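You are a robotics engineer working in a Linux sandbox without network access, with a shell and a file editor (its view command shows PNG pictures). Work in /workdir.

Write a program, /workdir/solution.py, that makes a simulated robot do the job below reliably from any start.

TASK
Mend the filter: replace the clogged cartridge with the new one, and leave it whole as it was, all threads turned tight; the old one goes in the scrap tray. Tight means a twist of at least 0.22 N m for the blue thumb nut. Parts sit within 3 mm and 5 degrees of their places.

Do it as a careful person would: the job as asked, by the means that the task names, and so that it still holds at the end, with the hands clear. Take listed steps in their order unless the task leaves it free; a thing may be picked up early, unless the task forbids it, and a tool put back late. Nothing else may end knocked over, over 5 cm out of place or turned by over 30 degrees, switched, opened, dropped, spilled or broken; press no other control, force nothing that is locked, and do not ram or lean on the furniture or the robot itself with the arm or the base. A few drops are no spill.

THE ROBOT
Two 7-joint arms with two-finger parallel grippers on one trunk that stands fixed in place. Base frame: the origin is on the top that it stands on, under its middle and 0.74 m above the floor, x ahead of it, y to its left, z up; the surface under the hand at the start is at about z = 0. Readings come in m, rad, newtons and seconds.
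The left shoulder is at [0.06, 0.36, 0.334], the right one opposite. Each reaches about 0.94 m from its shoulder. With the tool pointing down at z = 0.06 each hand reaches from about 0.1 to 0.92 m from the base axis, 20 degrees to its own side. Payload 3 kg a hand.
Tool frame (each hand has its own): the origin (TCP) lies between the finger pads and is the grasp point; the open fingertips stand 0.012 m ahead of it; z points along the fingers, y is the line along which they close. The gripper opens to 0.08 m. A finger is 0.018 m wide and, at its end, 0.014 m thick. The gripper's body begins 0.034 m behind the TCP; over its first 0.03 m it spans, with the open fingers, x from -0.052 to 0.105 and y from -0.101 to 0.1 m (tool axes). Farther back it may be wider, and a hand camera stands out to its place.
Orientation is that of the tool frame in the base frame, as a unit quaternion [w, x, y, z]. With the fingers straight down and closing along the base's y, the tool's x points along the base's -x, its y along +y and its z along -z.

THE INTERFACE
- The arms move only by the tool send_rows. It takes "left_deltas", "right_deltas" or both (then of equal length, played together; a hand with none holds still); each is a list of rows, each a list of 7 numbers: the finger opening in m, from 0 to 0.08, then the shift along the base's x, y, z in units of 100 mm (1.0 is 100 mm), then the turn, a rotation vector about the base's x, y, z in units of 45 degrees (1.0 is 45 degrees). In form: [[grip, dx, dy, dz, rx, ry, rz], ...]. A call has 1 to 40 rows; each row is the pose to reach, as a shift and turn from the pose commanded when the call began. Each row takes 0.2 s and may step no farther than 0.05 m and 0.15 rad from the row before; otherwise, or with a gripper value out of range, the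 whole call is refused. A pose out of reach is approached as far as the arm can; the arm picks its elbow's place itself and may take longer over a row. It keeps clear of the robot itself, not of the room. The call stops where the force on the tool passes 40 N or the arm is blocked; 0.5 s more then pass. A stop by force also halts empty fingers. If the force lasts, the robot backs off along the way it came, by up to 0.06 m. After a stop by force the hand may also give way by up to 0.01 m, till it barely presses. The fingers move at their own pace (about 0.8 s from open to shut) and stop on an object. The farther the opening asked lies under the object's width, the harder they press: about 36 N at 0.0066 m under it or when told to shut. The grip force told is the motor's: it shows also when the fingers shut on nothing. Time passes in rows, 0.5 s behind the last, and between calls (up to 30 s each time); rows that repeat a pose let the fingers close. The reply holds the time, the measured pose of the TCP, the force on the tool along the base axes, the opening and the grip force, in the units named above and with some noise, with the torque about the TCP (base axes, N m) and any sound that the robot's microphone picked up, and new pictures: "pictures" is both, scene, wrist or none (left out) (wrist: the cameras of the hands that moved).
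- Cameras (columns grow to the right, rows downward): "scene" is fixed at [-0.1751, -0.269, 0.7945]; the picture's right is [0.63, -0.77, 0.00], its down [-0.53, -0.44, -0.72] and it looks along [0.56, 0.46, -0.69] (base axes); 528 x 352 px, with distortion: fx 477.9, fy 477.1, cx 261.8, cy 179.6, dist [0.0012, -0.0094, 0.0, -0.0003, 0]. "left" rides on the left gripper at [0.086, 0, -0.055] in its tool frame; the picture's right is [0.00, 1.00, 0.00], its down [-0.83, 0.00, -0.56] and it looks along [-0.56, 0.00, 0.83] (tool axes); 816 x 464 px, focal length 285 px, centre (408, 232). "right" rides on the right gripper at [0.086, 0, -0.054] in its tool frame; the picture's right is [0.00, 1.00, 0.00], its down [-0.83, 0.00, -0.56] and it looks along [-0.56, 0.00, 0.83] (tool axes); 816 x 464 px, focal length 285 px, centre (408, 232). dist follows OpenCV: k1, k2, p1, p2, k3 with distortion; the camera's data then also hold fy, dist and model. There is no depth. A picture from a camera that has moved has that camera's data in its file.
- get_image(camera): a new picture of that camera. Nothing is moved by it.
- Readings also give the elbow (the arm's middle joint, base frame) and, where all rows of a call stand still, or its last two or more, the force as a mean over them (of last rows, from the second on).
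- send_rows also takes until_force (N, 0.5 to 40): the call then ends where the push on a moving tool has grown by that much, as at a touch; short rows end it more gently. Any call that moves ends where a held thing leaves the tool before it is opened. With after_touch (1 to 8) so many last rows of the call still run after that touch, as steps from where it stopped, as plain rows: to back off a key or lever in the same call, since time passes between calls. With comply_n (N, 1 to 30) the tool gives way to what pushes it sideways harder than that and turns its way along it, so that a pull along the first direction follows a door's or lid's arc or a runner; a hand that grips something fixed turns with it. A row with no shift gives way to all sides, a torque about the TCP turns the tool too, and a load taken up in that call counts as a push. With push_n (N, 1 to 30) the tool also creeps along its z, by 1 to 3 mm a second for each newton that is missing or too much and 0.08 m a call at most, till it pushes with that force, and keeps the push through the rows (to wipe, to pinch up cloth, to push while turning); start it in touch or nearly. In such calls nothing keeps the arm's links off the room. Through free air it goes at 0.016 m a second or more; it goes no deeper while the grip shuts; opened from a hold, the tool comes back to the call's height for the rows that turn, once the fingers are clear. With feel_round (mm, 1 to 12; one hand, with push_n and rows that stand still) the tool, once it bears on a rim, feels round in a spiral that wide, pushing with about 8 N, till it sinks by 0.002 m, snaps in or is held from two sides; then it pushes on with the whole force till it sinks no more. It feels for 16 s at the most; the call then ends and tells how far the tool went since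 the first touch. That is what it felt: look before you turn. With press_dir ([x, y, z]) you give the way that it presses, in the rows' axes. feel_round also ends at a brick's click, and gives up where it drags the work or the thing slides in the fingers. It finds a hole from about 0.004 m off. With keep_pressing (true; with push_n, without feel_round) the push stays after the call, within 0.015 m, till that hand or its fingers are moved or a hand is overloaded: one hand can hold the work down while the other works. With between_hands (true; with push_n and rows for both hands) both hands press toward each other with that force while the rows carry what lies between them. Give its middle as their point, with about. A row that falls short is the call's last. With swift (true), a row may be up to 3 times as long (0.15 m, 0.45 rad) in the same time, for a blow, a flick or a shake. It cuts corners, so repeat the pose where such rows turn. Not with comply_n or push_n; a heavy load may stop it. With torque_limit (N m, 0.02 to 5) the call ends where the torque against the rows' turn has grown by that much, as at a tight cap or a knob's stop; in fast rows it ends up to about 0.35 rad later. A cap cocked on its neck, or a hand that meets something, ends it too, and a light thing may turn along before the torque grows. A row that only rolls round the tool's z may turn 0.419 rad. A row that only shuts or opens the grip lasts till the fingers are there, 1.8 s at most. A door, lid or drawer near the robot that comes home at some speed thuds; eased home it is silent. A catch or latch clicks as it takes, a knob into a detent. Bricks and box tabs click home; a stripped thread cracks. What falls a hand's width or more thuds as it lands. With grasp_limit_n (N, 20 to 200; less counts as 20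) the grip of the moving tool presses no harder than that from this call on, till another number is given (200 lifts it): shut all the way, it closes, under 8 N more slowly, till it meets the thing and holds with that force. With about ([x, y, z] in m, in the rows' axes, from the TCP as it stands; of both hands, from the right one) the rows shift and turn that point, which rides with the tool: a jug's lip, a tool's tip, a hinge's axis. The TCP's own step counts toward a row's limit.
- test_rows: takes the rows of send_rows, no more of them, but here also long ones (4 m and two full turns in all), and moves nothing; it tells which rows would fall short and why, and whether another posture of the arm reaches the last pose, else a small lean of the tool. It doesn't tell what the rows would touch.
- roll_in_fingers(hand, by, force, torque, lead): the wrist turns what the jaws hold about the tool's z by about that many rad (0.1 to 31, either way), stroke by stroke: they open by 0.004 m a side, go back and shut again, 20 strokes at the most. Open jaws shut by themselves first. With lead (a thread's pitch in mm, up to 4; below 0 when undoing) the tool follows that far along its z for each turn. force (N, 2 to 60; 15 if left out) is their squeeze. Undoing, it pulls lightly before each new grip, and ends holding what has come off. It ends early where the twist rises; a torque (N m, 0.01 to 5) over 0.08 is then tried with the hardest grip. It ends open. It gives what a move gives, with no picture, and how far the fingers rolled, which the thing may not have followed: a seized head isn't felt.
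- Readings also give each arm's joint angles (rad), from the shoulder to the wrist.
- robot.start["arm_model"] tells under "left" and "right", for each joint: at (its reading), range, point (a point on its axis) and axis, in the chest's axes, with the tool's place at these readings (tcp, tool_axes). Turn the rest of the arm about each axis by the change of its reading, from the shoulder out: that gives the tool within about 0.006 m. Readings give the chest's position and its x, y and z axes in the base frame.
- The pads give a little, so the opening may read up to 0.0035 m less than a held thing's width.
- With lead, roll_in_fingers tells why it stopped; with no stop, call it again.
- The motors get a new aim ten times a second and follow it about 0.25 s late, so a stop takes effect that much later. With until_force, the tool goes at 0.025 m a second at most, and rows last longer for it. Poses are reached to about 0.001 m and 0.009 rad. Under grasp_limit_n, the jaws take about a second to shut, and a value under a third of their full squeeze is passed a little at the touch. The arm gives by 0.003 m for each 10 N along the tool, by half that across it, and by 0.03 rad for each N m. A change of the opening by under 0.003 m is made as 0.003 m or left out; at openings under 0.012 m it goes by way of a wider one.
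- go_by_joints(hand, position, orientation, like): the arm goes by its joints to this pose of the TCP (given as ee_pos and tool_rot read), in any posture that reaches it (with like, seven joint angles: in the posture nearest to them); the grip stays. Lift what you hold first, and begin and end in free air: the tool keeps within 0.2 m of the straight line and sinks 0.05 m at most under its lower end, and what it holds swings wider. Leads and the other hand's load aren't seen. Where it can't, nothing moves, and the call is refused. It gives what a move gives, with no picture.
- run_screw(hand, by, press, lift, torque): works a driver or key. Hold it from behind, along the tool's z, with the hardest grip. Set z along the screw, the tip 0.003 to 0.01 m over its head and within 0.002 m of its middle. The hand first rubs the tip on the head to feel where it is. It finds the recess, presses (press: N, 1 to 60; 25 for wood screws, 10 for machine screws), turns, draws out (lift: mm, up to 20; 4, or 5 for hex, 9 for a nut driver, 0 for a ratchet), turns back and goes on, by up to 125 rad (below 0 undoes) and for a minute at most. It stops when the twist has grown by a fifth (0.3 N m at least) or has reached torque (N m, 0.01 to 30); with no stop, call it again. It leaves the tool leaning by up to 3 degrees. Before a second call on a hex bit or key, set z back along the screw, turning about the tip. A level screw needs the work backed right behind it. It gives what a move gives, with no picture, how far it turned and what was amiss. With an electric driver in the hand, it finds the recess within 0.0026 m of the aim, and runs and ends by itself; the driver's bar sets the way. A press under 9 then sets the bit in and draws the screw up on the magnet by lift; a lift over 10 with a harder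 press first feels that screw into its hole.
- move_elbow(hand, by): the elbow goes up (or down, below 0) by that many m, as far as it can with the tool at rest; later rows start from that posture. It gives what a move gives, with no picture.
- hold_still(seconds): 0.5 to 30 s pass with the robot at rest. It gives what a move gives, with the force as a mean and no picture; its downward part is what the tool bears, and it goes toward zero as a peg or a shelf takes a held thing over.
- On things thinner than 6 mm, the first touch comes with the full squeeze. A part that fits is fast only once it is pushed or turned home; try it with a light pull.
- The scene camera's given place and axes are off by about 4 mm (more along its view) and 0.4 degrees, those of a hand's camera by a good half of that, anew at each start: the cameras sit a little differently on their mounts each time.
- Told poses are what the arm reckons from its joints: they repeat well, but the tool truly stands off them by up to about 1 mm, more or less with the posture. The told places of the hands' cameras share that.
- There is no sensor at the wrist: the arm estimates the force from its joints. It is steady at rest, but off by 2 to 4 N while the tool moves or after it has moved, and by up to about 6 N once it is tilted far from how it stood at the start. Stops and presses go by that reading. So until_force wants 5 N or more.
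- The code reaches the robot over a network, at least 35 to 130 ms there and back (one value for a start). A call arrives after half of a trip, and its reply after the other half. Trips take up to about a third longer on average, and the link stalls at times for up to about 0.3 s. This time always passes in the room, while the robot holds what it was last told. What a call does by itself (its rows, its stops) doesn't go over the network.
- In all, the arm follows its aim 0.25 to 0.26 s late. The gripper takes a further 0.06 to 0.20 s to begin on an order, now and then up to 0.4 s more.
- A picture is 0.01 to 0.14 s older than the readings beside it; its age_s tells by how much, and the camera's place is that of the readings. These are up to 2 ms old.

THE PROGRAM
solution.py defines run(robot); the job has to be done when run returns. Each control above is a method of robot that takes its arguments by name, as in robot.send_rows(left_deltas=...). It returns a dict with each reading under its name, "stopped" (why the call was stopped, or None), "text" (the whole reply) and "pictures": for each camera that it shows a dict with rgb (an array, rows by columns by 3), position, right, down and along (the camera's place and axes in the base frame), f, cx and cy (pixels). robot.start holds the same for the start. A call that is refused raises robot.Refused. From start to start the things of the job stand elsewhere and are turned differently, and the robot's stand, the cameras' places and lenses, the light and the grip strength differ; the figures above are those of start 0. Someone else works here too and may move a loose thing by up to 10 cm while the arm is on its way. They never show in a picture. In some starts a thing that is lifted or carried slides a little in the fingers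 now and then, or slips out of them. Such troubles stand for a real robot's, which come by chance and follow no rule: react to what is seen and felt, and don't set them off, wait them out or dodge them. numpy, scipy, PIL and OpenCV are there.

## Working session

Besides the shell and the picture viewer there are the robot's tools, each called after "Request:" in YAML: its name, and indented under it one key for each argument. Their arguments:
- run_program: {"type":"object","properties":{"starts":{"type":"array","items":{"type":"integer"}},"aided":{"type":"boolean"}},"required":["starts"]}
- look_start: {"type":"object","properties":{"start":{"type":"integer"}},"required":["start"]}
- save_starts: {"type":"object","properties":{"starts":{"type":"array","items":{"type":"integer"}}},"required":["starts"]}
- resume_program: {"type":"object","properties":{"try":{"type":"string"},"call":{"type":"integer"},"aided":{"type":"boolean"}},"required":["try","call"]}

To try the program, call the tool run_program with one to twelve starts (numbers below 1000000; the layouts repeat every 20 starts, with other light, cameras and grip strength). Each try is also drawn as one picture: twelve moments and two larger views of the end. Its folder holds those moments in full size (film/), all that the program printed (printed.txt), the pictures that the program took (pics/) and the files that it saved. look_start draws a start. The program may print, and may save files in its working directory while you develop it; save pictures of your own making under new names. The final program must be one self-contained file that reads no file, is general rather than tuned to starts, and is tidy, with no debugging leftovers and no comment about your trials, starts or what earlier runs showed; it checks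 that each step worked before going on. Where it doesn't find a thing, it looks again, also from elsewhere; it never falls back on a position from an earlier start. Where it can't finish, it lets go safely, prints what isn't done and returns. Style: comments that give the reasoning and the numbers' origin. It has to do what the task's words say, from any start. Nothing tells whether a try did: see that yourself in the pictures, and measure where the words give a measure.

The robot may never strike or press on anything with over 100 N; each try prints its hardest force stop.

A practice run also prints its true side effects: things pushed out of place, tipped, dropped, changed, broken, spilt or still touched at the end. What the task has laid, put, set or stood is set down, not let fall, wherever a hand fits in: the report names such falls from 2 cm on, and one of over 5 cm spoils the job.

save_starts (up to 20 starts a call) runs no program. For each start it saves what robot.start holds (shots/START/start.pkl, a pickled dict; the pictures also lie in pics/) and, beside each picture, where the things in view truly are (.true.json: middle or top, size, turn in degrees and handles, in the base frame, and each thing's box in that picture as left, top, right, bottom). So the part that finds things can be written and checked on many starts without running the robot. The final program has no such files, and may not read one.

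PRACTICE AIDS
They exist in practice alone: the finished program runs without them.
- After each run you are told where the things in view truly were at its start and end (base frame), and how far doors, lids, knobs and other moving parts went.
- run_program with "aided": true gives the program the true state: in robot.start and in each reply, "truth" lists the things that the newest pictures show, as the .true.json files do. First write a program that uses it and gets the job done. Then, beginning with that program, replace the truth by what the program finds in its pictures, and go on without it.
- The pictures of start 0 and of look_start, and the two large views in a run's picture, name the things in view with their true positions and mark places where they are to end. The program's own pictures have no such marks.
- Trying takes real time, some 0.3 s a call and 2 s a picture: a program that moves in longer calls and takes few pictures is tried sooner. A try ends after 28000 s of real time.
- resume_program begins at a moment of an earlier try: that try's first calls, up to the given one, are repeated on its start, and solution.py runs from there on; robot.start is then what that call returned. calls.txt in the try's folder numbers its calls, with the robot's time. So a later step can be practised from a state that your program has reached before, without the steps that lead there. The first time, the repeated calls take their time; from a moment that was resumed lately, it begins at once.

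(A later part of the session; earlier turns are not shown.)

```bash
cd /workdir; cat dev/p2.py
```

```text
# ---------------------------------------------------------------- the hand's shape and reach
SHOULDERS = {'left': np.array([.06, .36, .334]), 'right': np.array([.06, -.36, .334])}
SENSE = {'left': -1, 'right': 1}
OPEN, SHUT = .08, .004
DOWN = np.diag([-1., 1., -1.])         # the tool's axes with the fingers straight down
WRIST_STOPS = (-3.648, 2.077)          # the last joint's range, from the arm model
WRIST_FREE = WRIST_STOPS + np.array([.5, -.5])
YAWS = np.radians(np.arange(-180, 180, 15))


class Setback(Exception):
    """A step didn't work out. The job takes stock and goes on from what it finds."""


class Blocked(Setback):
    """The arm met something, or a pose was out of its reach."""


class Lost(Exception):
    """A part can't be found or gripped, so the job can't go on."""


def wrap(angle):
    return (angle + np.pi) % (2 * np.pi) - np.pi


def bearing(point, side='right'):
    out = point[..., :2] - SHOULDERS[side][:2]
    return np.arctan2(out[..., 1], out[..., 0])


def wrist_angle(tcp, yaw, side):
    """The last joint's angle, give or take 0.5 rad. The left arm's joints count the other way round."""
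    middle = np.mean(WRIST_STOPS)
    return middle + wrap(SENSE[side] * (bearing(tcp, side) - yaw) - middle)


def within_arm(point, nearest, farthest, side='right'):
    """The place, at such a distance from the shoulder as seen from above, that is nearest to a point."""
    shoulder = SHOULDERS[side][:2]
    return shoulder + unit(point[:2] - shoulder) * np.clip(np.hypot(*(point[:2] - shoulder)), nearest, farthest)


def tool_axes(yaw, tilt=0., sway=0.):
    """Fingers down, tilted about their closing line (camera side up), swayed across it, then turned."""
    yaw, tilt, sway = np.broadcast_arrays(yaw, tilt, sway)
    lean = Rotation.from_rotvec(np.stack([sway, tilt, 0 * yaw], -1))
    return (Rotation.from_rotvec(yaw[..., None] * UP) * lean).as_matrix() @ DOWN


def tool_angles(axes):
    """The inverse of tool_axes: (yaw, tilt, sway)."""
    whole = Rotation.from_matrix(axes @ DOWN)
    yaw = wrap(2 * np.arctan2(*whole.as_quat().T[2:]))
    sway, tilt, _ = (Rotation.from_rotvec(-yaw[..., None] * UP) * whole).as_rotvec().T
    return np.array([yaw, tilt, sway])


def in_base(hold, tcp, axes):
    """A pose that is given in the tool frame, in the base frame."""
    return np.concatenate([tcp + hold[..., :3] @ axes.T, hold[..., 3:] @ axes.T], -1)


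def in_tool(pose, tcp, axes):
    return np.r_[(pose[:3] - tcp) @ axes, pose[3:] @ axes]


def hand_boxes(opening):
    """The finger pads, the fingers, the gripper's body and the camera, as corners (low, high) in the tool frame."""
    half = opening / 2
    return np.array([[(-.009, -half - .016, -.012), (.009, half + .016, .012)],
                     [(-.012, -half - .032, -.034), (.012, half + .032, -.012)],
                     [(-.052, -.101, -.26), (.052, .101, -.034)],
                     [(.052, -.03, -.26), (.105, .03, -.034)]])


def hand_corners(opening):
    return np.vstack([grid(*box.T) for box in hand_boxes(opening)])


def wrist_place(tcp, axes, side, aside=0.):
    """The wrist lies 0.207 m behind the TCP and 0.088 m off the tool's axis (arm model).
    aside goes from there along its hinge, to the side on which the forearm holds it."""
    along, back = axes[..., 2], SHOULDERS[side] - tcp
    inward = unit(back - np.sum(back * along, -1, keepdims=True) * along)
    return tcp - .207 * along + .088 * inward + aside * SENSE[side] * np.cross(along, inward)


def reachable(tcp, axes, side):
    """Whether the arm can hold these poses, and lift the hand from there to above the rod."""
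    out = np.array([wrist_place(tcp + lift * UP, axes, side) for lift in (0, .08, .16)]) - SHOULDERS[side]
    span, ahead, along = np.linalg.norm(out, axis=-1), unit(out * [1, 1, 0]), axes[..., 2]
    # With the elbow up, the upper arm (0.327 m) and the forearm (0.393 m, cranked by 0.21 rad) give its dip.
    dip = np.arccos(np.clip((span ** 2 + .393 ** 2 - .327 ** 2) / (2 * span * .393), -1, 1))
    dip += .21 - np.arcsin(out[..., 2] / span)
    bend = -np.sin(dip) * np.sum(along * ahead, -1) - np.cos(dip) * along[..., 2]
    aside = np.sum(along * np.cross(UP, ahead), -1)
    angle = wrist_angle(tcp, tool_angles(axes)[0], side) - SENSE[side] * np.arctan2(aside, np.maximum(bend, .05))
    # The elbow's stops leave the wrist 0.235 to 0.69 m from the shoulder. To bend the wrist
    # backward, or to turn it to its stop, the arm would swing its elbow wide.
    return np.all((span > .235) & (span < .692) & (bend > -.15) & (angle > WRIST_FREE[0]) & (angle < WRIST_FREE[1]), 0)


class Arm:
    """One arm: its latest readings, and the pose that it was last sent to (aim, aim_axes)."""

    def __init__(self, robot, side):
        self.robot, self.side, self.grip = robot, side, OPEN
        self.read(robot.start)
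        self.aim, self.aim_axes = self.tcp, self.axes

    def read(self, reply):
        def value(name):
            return np.array(reply[f'{self.side}_{name}'], float)

        self.tcp = value('ee_pos')
        self.axes = Rotation.from_quat(np.roll(value('tool_rot'), -1)).as_matrix()
        self.force, self.torque, self.elbow = value('contact_force'), value('torque'), value('elbow')
        self.opening, self.wrist = float(value('gripper_width')), value('joint angles')[6]

    def send(self, shifts, turns, **options):
        """Send rows. Returns whether they ended at a touch or twist that the options watch for."""
        rows = np.column_stack([np.full(len(shifts), self.grip), np.divide(shifts, .1), np.divide(turns, np.pi / 4)])
        try:
            reply = self.robot.send_rows(**{f'{self.side}_deltas': rows.tolist()}, pictures='none', **options)
        except self.robot.Refused as why:
            raise Blocked(why)
        self.read(reply)
        stop = reply['stopped'] or ''
        if 'asked' in stop and 'until_force' in options and np.abs(turns).max() < .02:
            way = unit(shifts[-1])    # after a touch the aim stays on the rows' line
            self.aim = self.aim + way * ((self.tcp - self.aim) @ way)
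        elif stop or 'push_n' in options:
            self.aim, self.aim_axes = self.tcp, self.axes
        else:
            self.aim = self.aim + shifts[-1]
            self.aim_axes = Rotation.from_rotvec(turns[-1]).as_matrix() @ self.aim_axes
        astray = Rotation.from_matrix(self.axes @ self.aim_axes.T).magnitude()
        if np.linalg.norm(self.tcp - self.aim) > .008 or astray > .06:
            self.aim, self.aim_axes = self.tcp, self.axes
            raise Blocked('the arm fell short')
        if 'left the tool' in stop or self.grip == 0 and self.is_empty():
            raise Setback('the fingers are empty')
        if stop and not options:
            raise Blocked(stop)
        return bool(stop)

    def is_empty(self):
        return self.opening < .02    # the narrowest part is 0.033 m wide

    def move(self, tcp, axes=None, step=.035, rest=0, **options):
        """Go straight to a pose, by step a row. Returns whether a touch ended the move."""
        start, angles = self.aim, tool_angles(self.aim_axes)
        change = np.zeros(3) if axes is None else wrap(tool_angles(axes) - angles)
        if abs(change[0]) > .3:    # turn the long way round where the short way meets the wrist's stop
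            sense, swing = SENSE[self.side], wrap(bearing(tcp, self.side) - bearing(start, self.side))
            wrist = self.wrist + sense * (swing - change[0])
            change[0] += sense * 2 * np.pi * np.round((wrist - np.mean(WRIST_STOPS)) / (2 * np.pi))
        count = int(np.ceil(max(np.linalg.norm(tcp - start) / step, np.linalg.norm(change) / .12, 1)))
        shares = np.minimum(np.arange(1, count + rest + 1) / count, 1)
        rows = 40 if np.linalg.norm(change) < 2.8 else 23    # a call's turn stays under half a turn
        for part in np.array_split(shares[:, None], -(-len(shares) // rows)):
            turns = Rotation.from_matrix(tool_axes(*(angles + change * part).T) @ self.aim_axes.T).as_rotvec()
            if self.send(start + (tcp - start) * part - self.aim, turns, **options):
                return True
        return False

    def go(self, tcp, axes=None, **options):
        """A move through free air, which has to arrive."""
        if self.move(tcp, axes, **options):
            raise Blocked('the hand met something on its way')

    def rise(self, height, **options):
        self.go(np.r_[self.aim[:2], height], **options)

    def lower(self, tcp):
        """Go down among the things. Watching the force keeps the speed under 0.025 m/s."""
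        self.go(tcp, step=.005, until_force=10)

    def lower_exactly(self, tcp):
        """Friction in the joints leaves the tool up to 1 mm off its aim. Make up for that on the
        last 8 mm, while still going down, since a joint that turns back sticks anew."""
        axes = self.aim_axes
        self.lower(tcp + .008 * UP)
        for height in (.004, 0):
            self.aim = np.r_[(self.aim[:2] + 2 * self.tcp[:2]) / 3, self.aim[2]]
            self.aim_axes = Rotation.from_matrix([self.aim_axes, self.axes]).mean().as_matrix()
            self.go(tcp + height * UP, axes, step=.002, until_force=10)

    def roll(self, angle, rise=0., pace=.41, **options):
        """Turn the upright tool about its own axis, anticlockwise as seen from above."""
        count = int(np.ceil(abs(angle) / pace)) or 1
        shares = np.arange(1, count + 1)[:, None] / count
        return self.send(shares * rise * UP, shares * -angle * self.aim_axes[:, 2], **options)

    def tuck_elbow(self):
        """Long turns of the wrist leave the elbow hanging out sideways, toward the wall. Raise it again."""
        aside = (self.elbow - SHOULDERS[self.side]) @ plan_axes(bearing(self.tcp, self.side))[1]
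        if abs(aside) > .08:
            with suppress(self.robot.Refused):
                self.read(self.robot.move_elbow(hand=self.side, by=.3))

    def jaws(self, opening):
        self.grip = min(opening, OPEN)
        self.send(np.zeros((1, 3)), np.zeros((1, 3)))


# ---------------------------------------------------------------- what stands where
class Bench:
    """What has been seen: the board, tray and head as (x, y, yaw), and the parts' poses."""

    def __init__(self):
        self.board = self.tray = self.head = None
        self.stack = [OLD, PLATE, DOME, NUT]    # the parts on the rod, from the lowest up
        self.poses = {}                         # has no entry for a part that is held or missing
        self.spoilt = []                        # plans that the arm could not carry out

    def move_head(self, place):
        self.head = place
        for part in self.stack:
            self.poses.setdefault(part, standing(part, place, part.seat))[:2] = place[:2]

    def take(self, part):
        """Strike a part off. Returns where it was."""
        self.stack = [other for other in self.stack if other is not part]
        return self.poses.pop(part)

    def without(self, part):
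        """The bench as it will be once that part is lifted."""
        other = copy(self)
        other.poses = dict(self.poses)
        other.take(part)
        return other

    def loose_parts(self):
        return [part for part in self.poses if part not in self.stack]

    def rightmost(self):
        """The least y for the right TCP. A wall stands 0.75 m from the board's middle, and the elbow needs room."""
        return max(-.37, self.board[1] - .5)

    def farthest(self, y, z):
        """The x of the back wall, or of the leaflet, which leans toward it behind the board's right half."""
        return self.board[0] + np.where(y < self.board[1] + .04, np.minimum(.17 + .7 * z, .36), .36)

    def level(self, xy):
        """The height of what a thing would rest on at these places."""
        inside = [within(xy, *area) for area in
                  ((self.head, BASE_HALF), (self.tray, TRAY_HALF), (self.board, BOARD_HALF))]
        return np.select(inside, [BASE_TOP, TRAY_FLOOR, BOARD_TOP], 0.)

    def resting(self, part, pose):
        """The nearest pose in which a part stands on an end or lies on its side."""
        if abs(unit(pose[3:])[2]) > .6:
            return np.r_[pose[:2], self.level(pose) + part.height / 2, np.sign(pose[5]) * UP]
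        return np.r_[pose[:2], self.level(pose) + part.radius, unit(pose[3:] * [1, 1, 0])]

    def head_shapes(self):
        """The head's base plate, pipes, cup and rod, each as the points of a convex shape."""
        pipes = [rectangle_outline(self.head, (.012, .075), height, 8)[0] for height in (.03, .055)]
        return [rectangle_outline(self.head, BASE_HALF, BASE_TOP, 12)[0], np.vstack(pipes),
                post(self.head, *CUP[1]), post(self.head, ROD_RADIUS, ROD_TOP)]

    def obstacles(self, without=(), at_rod=False):
        """Points on all that the hand has to miss. At the rod, a part's grip depth keeps it off that."""
        at_rod = at_rod or any(part in self.stack for part in without)
        shapes = self.head_shapes()[:3 if at_rod else 4]
        shapes += [hull(part, pose) for part, pose in self.poses.items()
                   if part not in without and not (at_rod and part in self.stack)]
        # The robot keeps its hands about 0.12 m from the axes of the arms' pedestals.
        shapes += [post(shoulder, .125, .06) + .07 * UP for shoulder in SHOULDERS.values()]
        return np.vstack(shapes + [rectangle_outline(self.tray, TRAY_HALF, TRAY_RIM, 12)[0]])

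    def room(self, tcp, axes, opening, obstacles, side='right'):
        """The hand's least clearance at each of these poses; below 0 where it can't be."""
        corners = tcp[:, None] + hand_corners(opening) @ axes.swapaxes(1, 2)
        x, y, z = np.moveaxis(corners, 2, 0)
        wrist = wrist_place(tcp, axes, side)
        above = z - self.level(corners)
        shoulder, other = SHOULDERS[side][:2], SHOULDERS[side][:2] * [1, -1]
        by_trunk = shoulder + np.linspace(.5, 1, 6)[:, None, None] * (wrist[:, :2] - shoulder)
        limits = [
            (self.farthest(y.reshape(-1, 4, 8).min(2).repeat(8, 1), z) - x).min(1),    # box by box
            y.min(1) - self.rightmost() + .15 * SENSE[side],    # the left hand stays off the waiting right one
            2 * above[:, 8:].min(1),
            wrist[:, 2] - .1,    # the wrist's housing is 0.075 m in radius
            self.farthest(*(wrist[:, 1:] - .075).T) - wrist[:, 0] - .075,
            # As seen from above, the robot keeps an arm's line 0.11 m from the trunk's axis,
            # and its wrist and the back of its hand about 0.2 m from the other shoulder.
            np.linalg.norm(by_trunk, axis=2).min(0) - .13,
            np.linalg.norm(wrist[:, :2] - other, axis=1) - .215,
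            np.linalg.norm((tcp - .207 * axes[..., 2])[:, :2] - other, axis=1) - .2]
        room = np.min(limits, 0)
        room[(above.min(1) < .0005) | ~reachable(tcp, axes, side)] = -1
        for plan in self.spoilt:    # within 0.03 m and 22 degrees, a pose would fare no better
            room[(np.linalg.norm(tcp - plan.tcp, axis=1) < .03) & (np.sum(axes * plan.axes, (1, 2)) > 2.85)] = -1
        for rows in np.array_split(np.flatnonzero(room > 0), 1 + len(room) // 200):
            local = (obstacles - tcp[rows, None]) @ axes[rows]
            gaps = [np.linalg.norm(local - np.clip(local, *box), axis=2) for box in hand_boxes(opening)]
            for aside, radius in ((0, .075), (.075, .068)):    # the wrist's housing and the forearm's end
                middle = wrist_place(tcp[rows], axes[rows], side, aside)
                gaps.append(np.linalg.norm(obstacles - middle[:, None], axis=2) - radius)
            room[rows] = np.minimum(room[rows], np.min(gaps, (0, 2), initial=1))
        return room

    def in_tray(self, part):
        if part not in self.poses or self.tray is None:
            return False
        points = hull(part, self.poses[part])
        return within(points, self.tray, TRAY_HALF, -.002).all() and points[:, 2].min() < TRAY_FLOOR + .008


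def post(xy, radius, height):
    """Points on an upright cylinder that stands on the table."""
    return hull(NUT._replace(radius=radius, height=height), np.r_[xy[:2], height / 2, UP])


# ---------------------------------------------------------------- planning
# A hold is a part's pose in the tool frame. The fingers always close across the part's axis.
Plan = namedtuple('Plan', 'tcp axes')
TILTS = np.radians(np.arange(-90, 91, 7.5))
MOST_TILT = np.radians(64)    # beyond that the wrist comes down on the table
LEAST_ROOM = .003             # the pictures and the arm are each good to about 1 mm
AMPLE_ROOM = .025
NEAREST = .2                  # at a smaller x the hand is cramped between the trunk and the shoulders
UPRIGHT, LYING, UPTURNED = range(3)


def gape(part):
    """The opening with which the fingers go round a part."""
    return min(OPEN, 2 * part.radius + .022)


def slack(part):
    """The opening with which they let go of it: they are centred on it then, so less will do."""
    return 2 * part.radius + .012


def upright_tilt(hold):
    """The tool's tilt at which a held part stands upright."""
    return np.arctan2(hold[3], -hold[5])


def fits_over_rod(hold):
    """Whether a part that is held so can go on the rod, with the head in the camera's view."""
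    return np.radians(-20) < upright_tilt(hold) < np.radians(48)


def grip_offset(part):
    """How far from its middle a part that lies is held: 0.012 m from its end, as if it stood."""
    return max(0, part.height / 2 - .012)


def grip_depth(part, tilt):
    """The part's depth, or less where the rod's tip would come within 1.5 mm of the gripper's body."""
    proud = ROD_TOP - part.seat - part.height
    return np.minimum(part.depth, (.0325 - ROD_RADIUS * np.abs(np.sin(tilt))) / np.maximum(np.cos(tilt), .1) - proud)


def lowest(points, axes):
    """The height over the TCP of the lowest of some points that ride with the tool."""
    return (axes[..., 2, :] @ points.T).min(-1)


def grasps(bench, part, obstacles):
    """All the grips of a part for which the hand has room, best first, as (plan, hold)."""
    pose, options = bench.poses[part], []
    spin, lean = grid(YAWS, TILTS).T
    for axis in (pose[3:], -pose[3:]):
        stands = axis[2] > .9
        across = unit(np.cross(axis, [1., 0, 0] if abs(axis[2]) > .9 else UP))
        axes = np.column_stack([np.cross(across, axis), across, axis]) @ tool_axes(spin, lean)
        along = part.height / 2 - grip_depth(part, lean) if stands else grip_offset(part) + 0 * lean
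        usable = axes[:, 2, 2] < -np.cos(MOST_TILT)
        tcp, axes = (pose[:3] + along[:, None] * axis)[usable], axes[usable]
        # Tilted fingers reach lower: grip that much higher, by 5 mm at the most.
        tips = tcp[:, 2] + lowest(hand_corners(gape(part))[:8], axes)
        tcp[:, 2] += np.clip(hull(part, pose)[:, 2].min() + .0015 - tips, 0, .005)
        room = bench.room(tcp, axes, gape(part), obstacles)
        yaw, tilt, sway = tool_angles(axes)
        awkward = .002 * np.abs(yaw) + .02 * np.sqrt(np.hypot(tilt - part.tilt * stands, 2 * sway))
        seen = np.r_[pose[:3], pose[3:] if part in ONE_WAY else axis]
        options += [(min(room[i], AMPLE_ROOM) - awkward[i], Plan(tcp[i], axes[i]), in_tool(seen, tcp[i], axes[i]))
                    for i in np.flatnonzero(room > LEAST_ROOM)]
    return [option[1:] for option in sorted(options, key=lambda option: -option[0])]


def placement(bench, part, hold, stance=UPRIGHT, into_tray=False, keep_clear=(), side='right'):
    """The best plan for setting a held part down in that stance, or None."""
    tilt = min(wrap(upright_tilt(hold) + np.array([-1, 1]) * stance * np.pi / 2), key=abs)
    if not is_long(part) and stance == UPRIGHT and tilt < np.radians(95):
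        tilt = min(tilt, np.pi / 4)    # a flat part that is let go on its edge, at a slant, tips over flat
    if abs(tilt) > MOST_TILT:
        return None
    area, half, level = (bench.tray, TRAY_HALF, TRAY_FLOOR) if into_tray else (bench.board, BOARD_HALF, BOARD_TOP)
    extent, obstacles = part.radius + .014, bench.obstacles()    # a finger has to fit beside it
    u, v, yaw = grid(*(np.arange(-(n := (h - extent) // .012), n + 1) * .012 for h in half), YAWS + area[2]).T
    spots, axes = area[:2] + np.column_stack([u, v]) @ np.array(plan_axes(area[2]))[:, :2], tool_axes(yaw, tilt)
    spine = spots + np.array([-1, 0, 1])[:, None, None] * grip_offset(part) * (axes @ hold[3:])[:, :2]
    gaps = KDTree(np.vstack([obstacles, *keep_clear])[:, :2]).query(spine)[0].min(0) - extent
    free = (gaps > 0) & np.all(within(spine, area, half, extent - .001) & (bench.level(spine) == level), 0)
    if not free.any():
        return None
    spots, gaps, yaw, axes = spots[free], gaps[free], yaw[free], axes[free]
    foot = np.minimum(lowest(hull(part, hold), axes), lowest(hand_corners(OPEN)[:8], axes) - .001)
    tcp = np.column_stack([spots - (axes @ hold[:3])[:, :2], level - foot])
    room = bench.room(tcp, axes, slack(part), obstacles, side)
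    if side == 'left':    # the right hand has to fetch it from there
        room = np.minimum(room, bench.room(tcp, axes, gape(part), obstacles))
    if stance == LYING and not into_tray:    # it is laid down so that it can be stood up next
        top = axes @ hold[3:]
        grip = tcp + axes @ hold[:3] + top * grip_offset(part)
        leaning = tool_axes(np.arctan2(top[:, 1], top[:, 0]), np.pi / 4)
        room = np.minimum(room, bench.room(grip + .003 * UP, leaning, gape(part), obstacles))
    home = bench.tray if into_tray else bench.head
    score = np.minimum(np.minimum(room, gaps), AMPLE_ROOM) - .002 * np.abs(yaw) - .03 * np.hypot(*(spots - home[:2]).T)
    score -= .1 * np.maximum(spots[:, 0] - bench.board[0] - .06, 0)    # rather not next to the leaflet
    best = np.argmax(np.where(room > LEAST_ROOM, score, -1))
    return Plan(tcp[best], axes[best]) if room[best] > LEAST_ROOM else None


def footprint(plan):
    """Points that cover the hand's body at a pose."""
    return plan.tcp + grid(np.linspace(-.052, .105, 7), np.linspace(-.1, .1, 9), [-.034]) @ plan.axes.T


def drag_plan(bench, part):
    """How to draw a low part along, under the finger tips, to where most grips of it have room.
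    Returns the plan at which the tips meet its top and the shift from there, or None."""
    pose, trial = bench.poses[part], bench.without(part)
    if is_long(part) == (abs(pose[5]) > .6):    # it would tip over
        return None
    # A part that lies would roll out from under the tips in any way but lengthwise.
    ways = unit(pose[3:] * [[1, 1, 0], [-1, -1, 0]]) if is_long(part) else plan_axes(YAWS[::2])[0]
    low, long = sorted([part.radius, part.height / 2])
    others, level = trial.obstacles(), bench.level(hull(part, pose, .8)).max()
    yaw, tilt = grid(YAWS, TILTS[np.abs(TILTS) < MOST_TILT]).T
    axes = tool_axes(yaw, tilt)
    edge = axes[..., 2] * .012 - axes[..., 0] * .009 * np.sign(tilt)[:, None]    # the tips' lower edge
    best, most = None, len(grasps(bench, part, others))
    for way in ways:
        along, across = np.array([way, np.cross(UP, way)]) @ (others - pose[:3]).T
        in_the_way = (along > 0) & (np.abs(across) < part.radius - .003) & (others[:, 2] > level + .003)
        tcp = pose[:3] + low * UP + long / 2 * way - edge    # drawn from ahead of its middle, it trails
        room = bench.room(tcp, axes, SHUT, others)
        for shift in np.arange(.015, along[in_the_way].min(initial=.3) - long, .015)[:, None] * way:
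            room = np.minimum(room, bench.room(tcp + shift, axes, SHUT, others))
            end = pose[:3] + shift
            if room.max() < LEAST_ROOM or bench.level(end) > level or end[0] < min(NEAREST, pose[0]):
                break
            trial.poses[part] = bench.resting(part, pose + np.r_[shift, 0, 0, 0])
            if (count := len(grasps(trial, part, others))) > 1.2 * most:    # worth the longer way
                i = np.argmax(np.minimum(room, AMPLE_ROOM) - .002 * np.abs(yaw) - .01 * np.abs(tilt))
                best, most = (Plan(tcp[i], axes[i]), shift), count
    return best
```

```bash
cd /workdir; sed -n 1,420p dev/p3.py
```

```text
# ---------------------------------------------------------------- looking
SEEN = .33    # fit quality: a thing that is there mostly scores over 0.5, chance under 0.25
FAINT = .22   # the clear dome, or a part between the fingers, scores as little as 0.3
SURE = .45    # among the many poses that a search tries, though, chance can come near this


def end_shift(part, pose, other):
    """How far a part's ends lie from where they were."""
    swing = (unit(pose[3:]) - unit(other[3:])) * part.height / 2
    return max(np.linalg.norm(pose[:3] - other[:3] + side * swing) for side in (-1, 1))


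def fit_at_rest(part, views, pose):
    """Fit a part that rests within a few mm of pose. Returns its pose and the fit's quality."""
    swing = .03 if abs(pose[5]) < .999 else 1e-4
    found, quality = refine(views, part_model(part), pose, (.003, .003, .001, swing, swing, swing))
    return np.r_[found[:2], pose[2], unit(found[3:])], quality


def track(part, view, pose):
    """The exact pose of a part that is still where it was, else None."""
    found, quality = fit_at_rest(part, [view], pose)
    faint = part is DOME or np.linalg.norm(view.tcp - pose[:3]) < part.height / 2 + .02
    return found if quality > (FAINT if faint else SEEN) and end_shift(part, found, pose) < .006 else None


def right_way_up(part, views, pose):
    """A standing part's outline is much the same either way up. What tells is its last mark, the
    dome's hole or the nut's collar: that scores over 0.5 where it is, and under 0.1 where it isn't."""
    if part not in ONE_WAY or abs(pose[5]) < .9:
        return pose

    def mark(pose, eye, count):
        return [column[-(count // 3):] for column in part_model(part)(pose, eye, count)]

    axis = pose[3:] * np.sign(pose[5]) * part.marks[-1][2]
    mark_up, mark_down = (fit_at_rest(part, views, np.r_[pose[:3], way * axis])[0] for way in (1, -1))
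    return mark_up if refine(views, mark, mark_up, [.001] * 3 + [.01] * 3, (2, 1.5))[1] > .25 else mark_down


def slipped(hold, axes, slip):
    """A hold after a slip between the pads: (down, aside, across the pads, swing about their line)."""
    across = np.array([0., 1., 0.])
    down = unit(-axes[2] * (1 - across))
    swing = Rotation.from_rotvec(slip[..., 3:] * across)
    shift = slip[..., :3] @ np.array([down, np.cross(down, across), across])
    return np.concatenate([swing.apply(hold[:3]) + shift, swing.apply(hold[3:])], -1)


class Eyes:
    """Finds the things with the right hand's camera and keeps the bench up to date."""

    def __init__(self, hand, bench):
        self.hand, self.arm, self.bench = hand, hand.arm, bench
        self.mount = np.zeros(6)

    def look(self):
        reply = self.arm.robot.get_image(camera=self.arm.side)
        opening = self.arm.opening + (.005 if self.hand.part else 0)    # the pads give round a held part
        return View(reply['pictures'][self.arm.side], self.arm.tcp, opening, self.mount)

    def look_at(self, point, height=.21, yaw=0.):
        """Look down on a point, from as near above it as the upright hand gets clear of walls and arms."""
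        tcp = np.r_[within_arm(within_arm(point, .32, .72), .25, np.inf, 'left'), height]
        tcp[:2] = np.clip(tcp[0], NEAREST, self.bench.board[0] + .17), max(tcp[1], self.bench.rightmost())
        off = point[:2] - tcp[:2]
        if np.hypot(*off) > .05:    # the camera looks 34 degrees ahead: turn it toward the point
            yaw = np.arctan2(off[1], off[0])
        wrist = np.clip(wrist_angle(tcp, yaw, 'right'), *WRIST_FREE)
        try:
            self.hand.travel(Plan(tcp, tool_axes(bearing(tcp) - wrist)))
        except Blocked as why:
            print(f'Looking from where the hand got to: {why}.')
        return self.look()

    def lookouts(self, first=None):
        """Pictures from above a likely place, then of the whole board from three sides."""
        if first is not None:
            yield self.look_at(first, .26)
        along = plan_axes(self.bench.board[2])[1][:2]
        for turn in (-.8, .8, 2.2):
            for offset in (-.1, .1, -.25, .28):
                point = within_arm(self.bench.board[:2] + offset * along, .32, .72)
                yield self.look_at(point, .32, bearing(point) + turn)

    def flat_guesses(self, step):
        """Places on the board and up to 0.13 m round it, short of the leaflet with its pictures of the parts."""
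        xy = grid(np.arange(.08, self.bench.board[0] + .2, step), np.arange(-.55, .75, step))
        return xy[within(xy, self.bench.board, BOARD_HALF, -.13)]

    def survey(self):
        """Find the board and the whole filter on it, and calibrate the camera on the filter."""
        guesses = grid(np.arange(.2, .55, .01), np.arange(-.3, .45, .01), np.arange(-.35, .36, .035))
        for y in (.09, -.05, .25):
            self.arm.go(np.array([.3, y, .33]), tool_axes(0.), rest=1)
            view = self.look()
            board, quality = best_fit([view], board_model, scan(view, board_model, guesses, 4, 8), (.01, .01, .03))
            if quality > SEEN:
                break
        else:
            raise Setback('the board is not to be seen')
        self.bench.board = board
        self.find_head(view)
        self.calibrate()
        view.remount(self.mount)
        self.bench.board = refine([view], board_model, board, (.003, .003, .01))[0]
        self.find_tray(view)

    def calibrate(self):
        """The camera sits up to some mm off its told place. Pictures of one thing from opposite
        sides and two heights show by how much, since the error turns with the hand."""
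        head, model = self.bench.head, self.head_as_seen()
        views = [self.look_at(head, height, bearing(head) + turn)
                 for height, turn in ((.3, -1.5), (.3, 1.6), (.205, 1.6), (.205, .05), (.205, -1.5))]
        found, _ = refine(views, model, np.r_[head, np.zeros(6)], [.005, .005, .03] + [.003] * 3 + [.005] * 3,
                          (14, 11, 9, 7, 5, 4, 3, 2, 1.5, 1.5), free_mount=True)
        if min(refine([view], model, found[:3], [1e-5] * 3, [1.5])[1] for view in views) < SEEN:
            raise Setback('the pictures of the filter disagree')
        self.mount = found[3:]
        self.bench.move_head(found[:3])

    def find_flat(self, name, model, last, view, yaws, tint=None):
        """Find the head or the tray: where it was last, else anywhere, else from elsewhere."""
        for view in chain([view], self.lookouts(last)):
            if last is not None:
                place, quality = refine([view], model, last, (.003, .003, .03))
                if quality > SEEN:
                    return place
            xy = self.flat_guesses(.007)
            guesses = np.vstack([np.column_stack([xy, np.full(len(xy), yaw)]) for yaw in yaws])
            place, quality = best_fit([view], model, scan(view, model, guesses, 2.2, 6), (.005, .005, .1))
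            if quality > SEEN and (tint is None or view.tint(model(place, view.eye, 8)[0]) > tint):
                return place
        raise Setback(f'the {name} is not to be seen')

    def head_as_seen(self):
        stack = self.bench.stack
        return head_model(*stack[2:] or stack)    # the dome blurs what is in it

    def find_head(self, view):
        yaws = np.radians(np.arange(-90, 90, 7.5))
        self.bench.move_head(self.find_flat('filter', self.head_as_seen(), self.bench.head, view, yaws))

    def find_tray(self, view):
        yaws = np.radians(np.arange(-45, 45, 7.5))
        self.bench.tray = self.find_flat('tray', tray_model, self.bench.tray, view, yaws, tint=.6)    # it is red

    def on_rod(self, part, view):
        """The pose of a part that sits on the rod at any height, or None."""
        model, head = part_model(part), self.bench.head
        guesses = np.array([standing(part, head, foot) for foot in np.arange(part.seat - .002, ROD_TOP, .001)])
        cocked = .02 if part is DOME else .003    # a dome that is caught on the cup's rim leans by 2 degrees
        pose, quality = best_fit([view], model, scan(view, model, guesses, 2, 6, .0035),
                                 (.0005, .0005, .003, cocked, cocked, 1e-4))
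        low, high = part.tint
        if quality > SEEN and low < view.tint(hull(part, pose, .8)) < high:
            return np.r_[pose[:3], unit(pose[3:])]
        return None

    def hide_others(self, view, part, nearer_than=np.inf):
        shapes = self.bench.head_shapes() + [hull(p, pose) for p, pose in self.bench.poses.items() if p is not part]
        for points in shapes:
            if np.linalg.norm(points - view.eye, axis=1).min() < nearer_than:
                view.hide(points)

    def candidates(self, part, view):
        """Poses, best first, at which a part may stand, lie or lean in this picture."""
        self.hide_others(view, part)
        bench, model, fits = self.bench, part_model(part), []
        round_about = plan_axes(np.radians(np.arange(0, 360, 9)))[0]
        # Each family of guesses: its places, the middle's height over the level there, and its axes.
        families = [(self.flat_guesses(.0035), part.height / 2, [UP, -UP] if part in ONE_WAY else [UP]),
                    (xy := self.flat_guesses(.005), part.radius, round_about[:20])]
        if is_long(part):    # it may also lie across the tray's corner, or lean on the tray or the head
            on_tray, on_head = within(xy, bench.tray, TRAY_HALF, -.03), within(xy, bench.head, BASE_HALF, -.03)
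            families.append((xy[on_tray], TRAY_RIM - TRAY_FLOOR + part.radius, round_about[:20]))
            for cos, sin, _ in plan_axes(np.radians([18, 40]))[0]:
                families.append((xy[on_tray | on_head], cos * part.radius + sin * part.height / 2,
                                 cos * round_about + sin * UP))
        for xy, height, axes in families:
            middles = np.column_stack([xy, bench.level(xy) + height])
            middles = middles[view.free[view.cells(view.pixels(middles))] > 0]
            middles = middles[np.linalg.norm(middles - view.eye, axis=1) < .48]    # farther off it is too small
            if len(middles):
                guesses = np.vstack([np.hstack([middles, np.tile(axis, (len(middles), 1))]) for axis in axes])
                fits += [refine([view], model, guess, (.004, .004, .003, .1, .1, .1))
                         for guess in scan(view, model, guesses, 1.8, 10, .015)]
        low, high = part.tint
        return [pose for pose, quality in sorted(fits, key=lambda fit: -fit[1])
                if quality > SEEN - .05 and low < view.tint(hull(part, pose, .8)) < high]

    def confirm(self, part, guess):
        """Take a closer look at a candidate from two sides. Returns its pose and the fit's quality."""
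        views = [self.look_at(guess, yaw=bearing(guess) + turn) for turn in (-.8, .9)]
        for view in views:
            self.hide_others(view, part, np.linalg.norm(guess[:3] - view.eye) - part.radius)
        fits = []
        for way in (1, -1) if part in ONE_WAY else (np.copysign(1, guess[5]),):
            pose, quality = refine(views, part_model(part), np.r_[guess[:3], way * unit(guess[3:])],
                                   (.005, .005, .004, .1, .1, .1), (9, 7, 5, 3, 2, 1.5))
            # A part seldom leans on something, and such a fit has more freedom: it has to be clearly better.
            fits += [(np.r_[pose[:3], unit(pose[3:])], quality - .12),
                     fit_at_rest(part, views, self.bench.resting(part, pose))]
        pose, quality = max(fits, key=lambda fit: fit[1])
        return right_way_up(part, views, pose), quality

    def search(self, part, last):
        """Look for a part that isn't where it was: first on the rod, then all over the bench."""
        bench = self.bench
        if last is not None and np.hypot(*(last[:2] - bench.head[:2])) < .06:
            pose = self.on_rod(part, self.look_at(bench.head))
            if pose is not None:
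                bench.poses[part] = pose
                bench.stack.append(part)
                return
        tried, best = [], SEEN
        for view in self.lookouts(last):
            fresh = [guess for guess in self.candidates(part, view)
                     if sum(end_shift(part, guess, other) < .015 for other in tried) < 2]
            for guess in fresh[:3]:
                tried.append(guess)
                pose, quality = self.confirm(part, guess)
                if quality > best:    # a doubtful find stands only if no better one turns up
                    bench.poses[part], best = pose, quality
                if best > SURE:
                    return

    def check_hold(self):
        """See how the held part really sits in the fingers, for it may have slid. Returns the picture."""
        view, part, hold = self.look(), self.hand.part, self.hand.hold

        def model(slip, eye, count):
            return part_model(part)(in_base(slipped(hold, view.tool, slip), view.tcp, view.tool), eye, count)

        # From so near, one picture hardly tells a shift aside from a slide down. A part mostly stays
        # put or slides straight down, so the freer a fit is, the better it has to be.
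        slides = grid(np.arange(0, .021, .002), [0], [0], [0])
        swings = grid(np.arange(-.004, .021, .002), np.arange(-.008, .009, .002), [0], np.arange(-.6, .61, .05))
        trials = ((slides[:1], (.0005, .0004, .0003, .005), 0),
                  (slides, (.002, .0004, .0003, .005), .05),
                  (scan(view, model, swings, 3, 3), (.003, .003, .0003, .05), .17))
        fits = [(best_fit([view], model, guesses, spread), handicap) for guesses, spread, handicap in trials]
        (slip, quality), _ = max(fits, key=lambda fit: fit[0][1] - fit[1])
        if quality > SEEN - .05:
            self.hand.hold = slipped(hold, view.tool, slip)
        if part is not DOME:    # the camera sees through that
            view.hide(hull(part, self.hand.pose()))
        return view


# ---------------------------------------------------------------- handling
PARKED = np.array([.36, .68, .32])    # the left hand waits beside the board
MEETING = np.array([.38, 0, .33])     # the hands meet where both arms reach well


class Hand:
    """One hand, the part that it holds, where it gripped that, and the plan that it set out for last."""

    def __init__(self, robot, side):
        self.arm = Arm(robot, side)
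        self.part = self.hold = self.origin = self.plan = None

    def pose(self):
        return in_base(self.hold, self.arm.tcp, self.arm.axes)

    def foot_height(self):
        return self.pose()[2] - self.part.height / 2

    def clear_height(self, axes):
        """The TCP's height at which the hand and its load pass 0.015 m over the rod."""
        points = hand_corners(OPEN)
        if self.part:
            points = np.vstack([points, hull(self.part, self.hold)])
        return ROD_TOP + .015 - lowest(points, axes)

    def rise_clear(self, *axes):
        """Go straight up to where the hand is clear, as it is turned now and with these axes."""
        arm = self.arm
        height = max(self.clear_height(turned) for turned in (arm.aim_axes, *axes))
        if arm.aim[2] < height - .005:
            try:
                arm.rise(height, step=.02)
            except Blocked:
                if not self.part:    # under a shoulder, or at the end of its reach, the arm can only rise aslant
                    arm.move(arm.aim + .03 * unit(MEETING - arm.aim), step=.005, until_force=10)
                raise
            if abs(arm.tcp[2] - height) > .0015:    # a press leaves the aim off by as much as the arm gave
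                arm.aim = arm.tcp
        return height

    def travel(self, plan):
        """Go up, and across to above the plan's place."""
        arm, legs = self.arm, [plan]
        yaws, tilts, sways = np.transpose([tool_angles(arm.aim_axes), tool_angles(plan.axes)])
        if np.hypot(tilts, sways).max() > .3 and abs(yaws[1] - yaws[0]) > .8:
            # A tilted hand would sweep a wide circle: turn it upright, half way and well within reach.
            middle = within_arm((arm.aim + plan.tcp) / 2, .4, .62, arm.side)
            legs = [Plan(middle, tool_axes(yaw)) for yaw in yaws] + legs
        height = self.rise_clear(*(leg.axes for leg in legs))
        arm.tuck_elbow()
        self.plan = plan
        if not self.part:
            arm.grip = OPEN
        for leg in legs:
            arm.go(np.r_[leg.tcp[:2], max(height, plan.tcp[2])], leg.axes, rest=int(leg is plan))

    def grip(self, part, hold):
        """Shut the fingers, which centre the part between them and square it."""
        self.arm.jaws(0.)
        if abs(self.arm.opening - 2 * part.radius + .002) > .0045:    # the pads give by up to 3.5 mm
            raise Setback(f'the fingers did not close round the {part.name}')
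        self.part, self.hold = part, np.r_[hold[:3] * [1, 0, 1], unit(hold[3:] * [1, 0, 1])]
        self.origin = Plan(self.arm.tcp, self.arm.axes)

    def carrying(self, foot, yaw):
        """The plan that holds the part upright with its foot there, with the tool at that yaw."""
        axes = tool_axes(yaw, upright_tilt(self.hold))
        return Plan(foot + self.part.height / 2 * UP - axes @ self.hold[:3], axes)

    def touch_down(self, plan):
        """Lower the part till it bears. One that has slid in the fingers does so up to 0.016 m early."""
        arm = self.arm
        touched = (arm.move(plan.tcp + .012 * UP, step=.005, until_force=8)
                   or arm.move(plan.tcp - .008 * UP, step=.002, until_force=6))
        if not touched or arm.tcp[2] > plan.tcp[2] + .016:
            raise Blocked(f'the {self.part.name} did not come to rest where it should')

    def let_go(self):
        """Open the fingers round the part. Returns its pose."""
        part, pose = self.part, self.pose()
        self.part = self.hold = None
        self.arm.jaws(slack(part))
        return pose

    def note_loss(self):
        """If the fingers have lost their part, return it with the pose that it should have."""
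        if not self.part or not self.arm.is_empty():
            return {}
        lost = {self.part: self.pose()}
        self.part = self.hold = None
        return lost


# ---------------------------------------------------------------- the job
WHOLE = [NEW, PLATE, DOME, NUT]
THREAD_START = .163            # the nut's foot, where it lies loose on the rod's thread
STROKE = np.radians(300)       # of the wrist's 328 degrees
STROKE_RISE = .00104           # an M8 thread's pitch of 1.25 mm, over one stroke
TIGHT = .45                    # N m: twice what is asked, as the reading is rough; the head turns at 0.7
MOST_STEPS = 80                # the job takes 15 steps, and a setback about 4 more
MOST_REPEATS = 8               # where the same thing goes wrong again and again, the robot had better stop
MOST_DRAGS = 6                 # and so where a part stays wedged


class Job:
    def __init__(self, robot):
        self.bench, self.hand, self.helper = Bench(), Hand(robot, 'right'), Hand(robot, 'left')
        self.arm, self.eyes = self.hand.arm, Eyes(self.hand, self.bench)
        self.sound = 0                # how many parts of WHOLE have been seen to sit right
        self.missing = {NEW: None}    # parts to look for, each with the place where it was last
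        self.doubt = False            # whether things may have moved since they were seen
        self.drags = 0

    # ------------------------------------------------------------ the order of the work
    def run(self):
        setbacks = Counter()
        for _ in range(MOST_STEPS):
            try:
                if self.step():
                    return True
            except Setback as why:
                print(f'Setback: {why}.')
                self.doubt = True
                if blocked := isinstance(why, Blocked):
                    self.bench.spoilt += [hand.plan for hand in (self.hand, self.helper) if hand.plan]
                setbacks[blocked or str(why)] += 1
                if max(setbacks.values()) == MOST_REPEATS:
                    break
        return False

    def step(self):
        """Do the one thing that the state of the work calls for. Returns True when all is done."""
        bench, stack = self.bench, self.bench.stack
        if bench.tray is None:
            self.arm.rise(.32)    # out from under the shelf
            self.park_helper()
            self.eyes.survey()
        elif self.doubt:
            self.take_stock()
        elif self.missing:
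            self.find_missing()
        elif stack == WHOLE[:self.sound + 1] and len(stack) > self.sound and self.finish(stack[-1]):
            self.sound += 1
        elif len(stack) > self.sound:
            self.take_off(stack[-1])
        elif not bench.in_tray(OLD):
            self.scrap()
        elif self.sound < len(WHOLE):
            self.put_on(WHOLE[self.sound])
        else:
            self.eyes.find_tray(self.eyes.look_at(bench.tray, .26))
            self.look_over(OLD)
            return bench.in_tray(OLD)
        return False

    def park_helper(self):
        """The left hand goes round its own pedestal to where it waits."""
        arm = self.helper.arm
        if np.linalg.norm(arm.tcp - PARKED) > .02:
            arm.rise(PARKED[2])
            for point in (np.array([.44, .36, PARKED[2]]), PARKED):
                arm.go(point, DOWN)

    def take_stock(self):
        """After a setback: free the hands, then see again where everything is."""
        bench = self.bench
        for hand in (self.hand, self.helper):
            self.missing.update(hand.note_loss())
```

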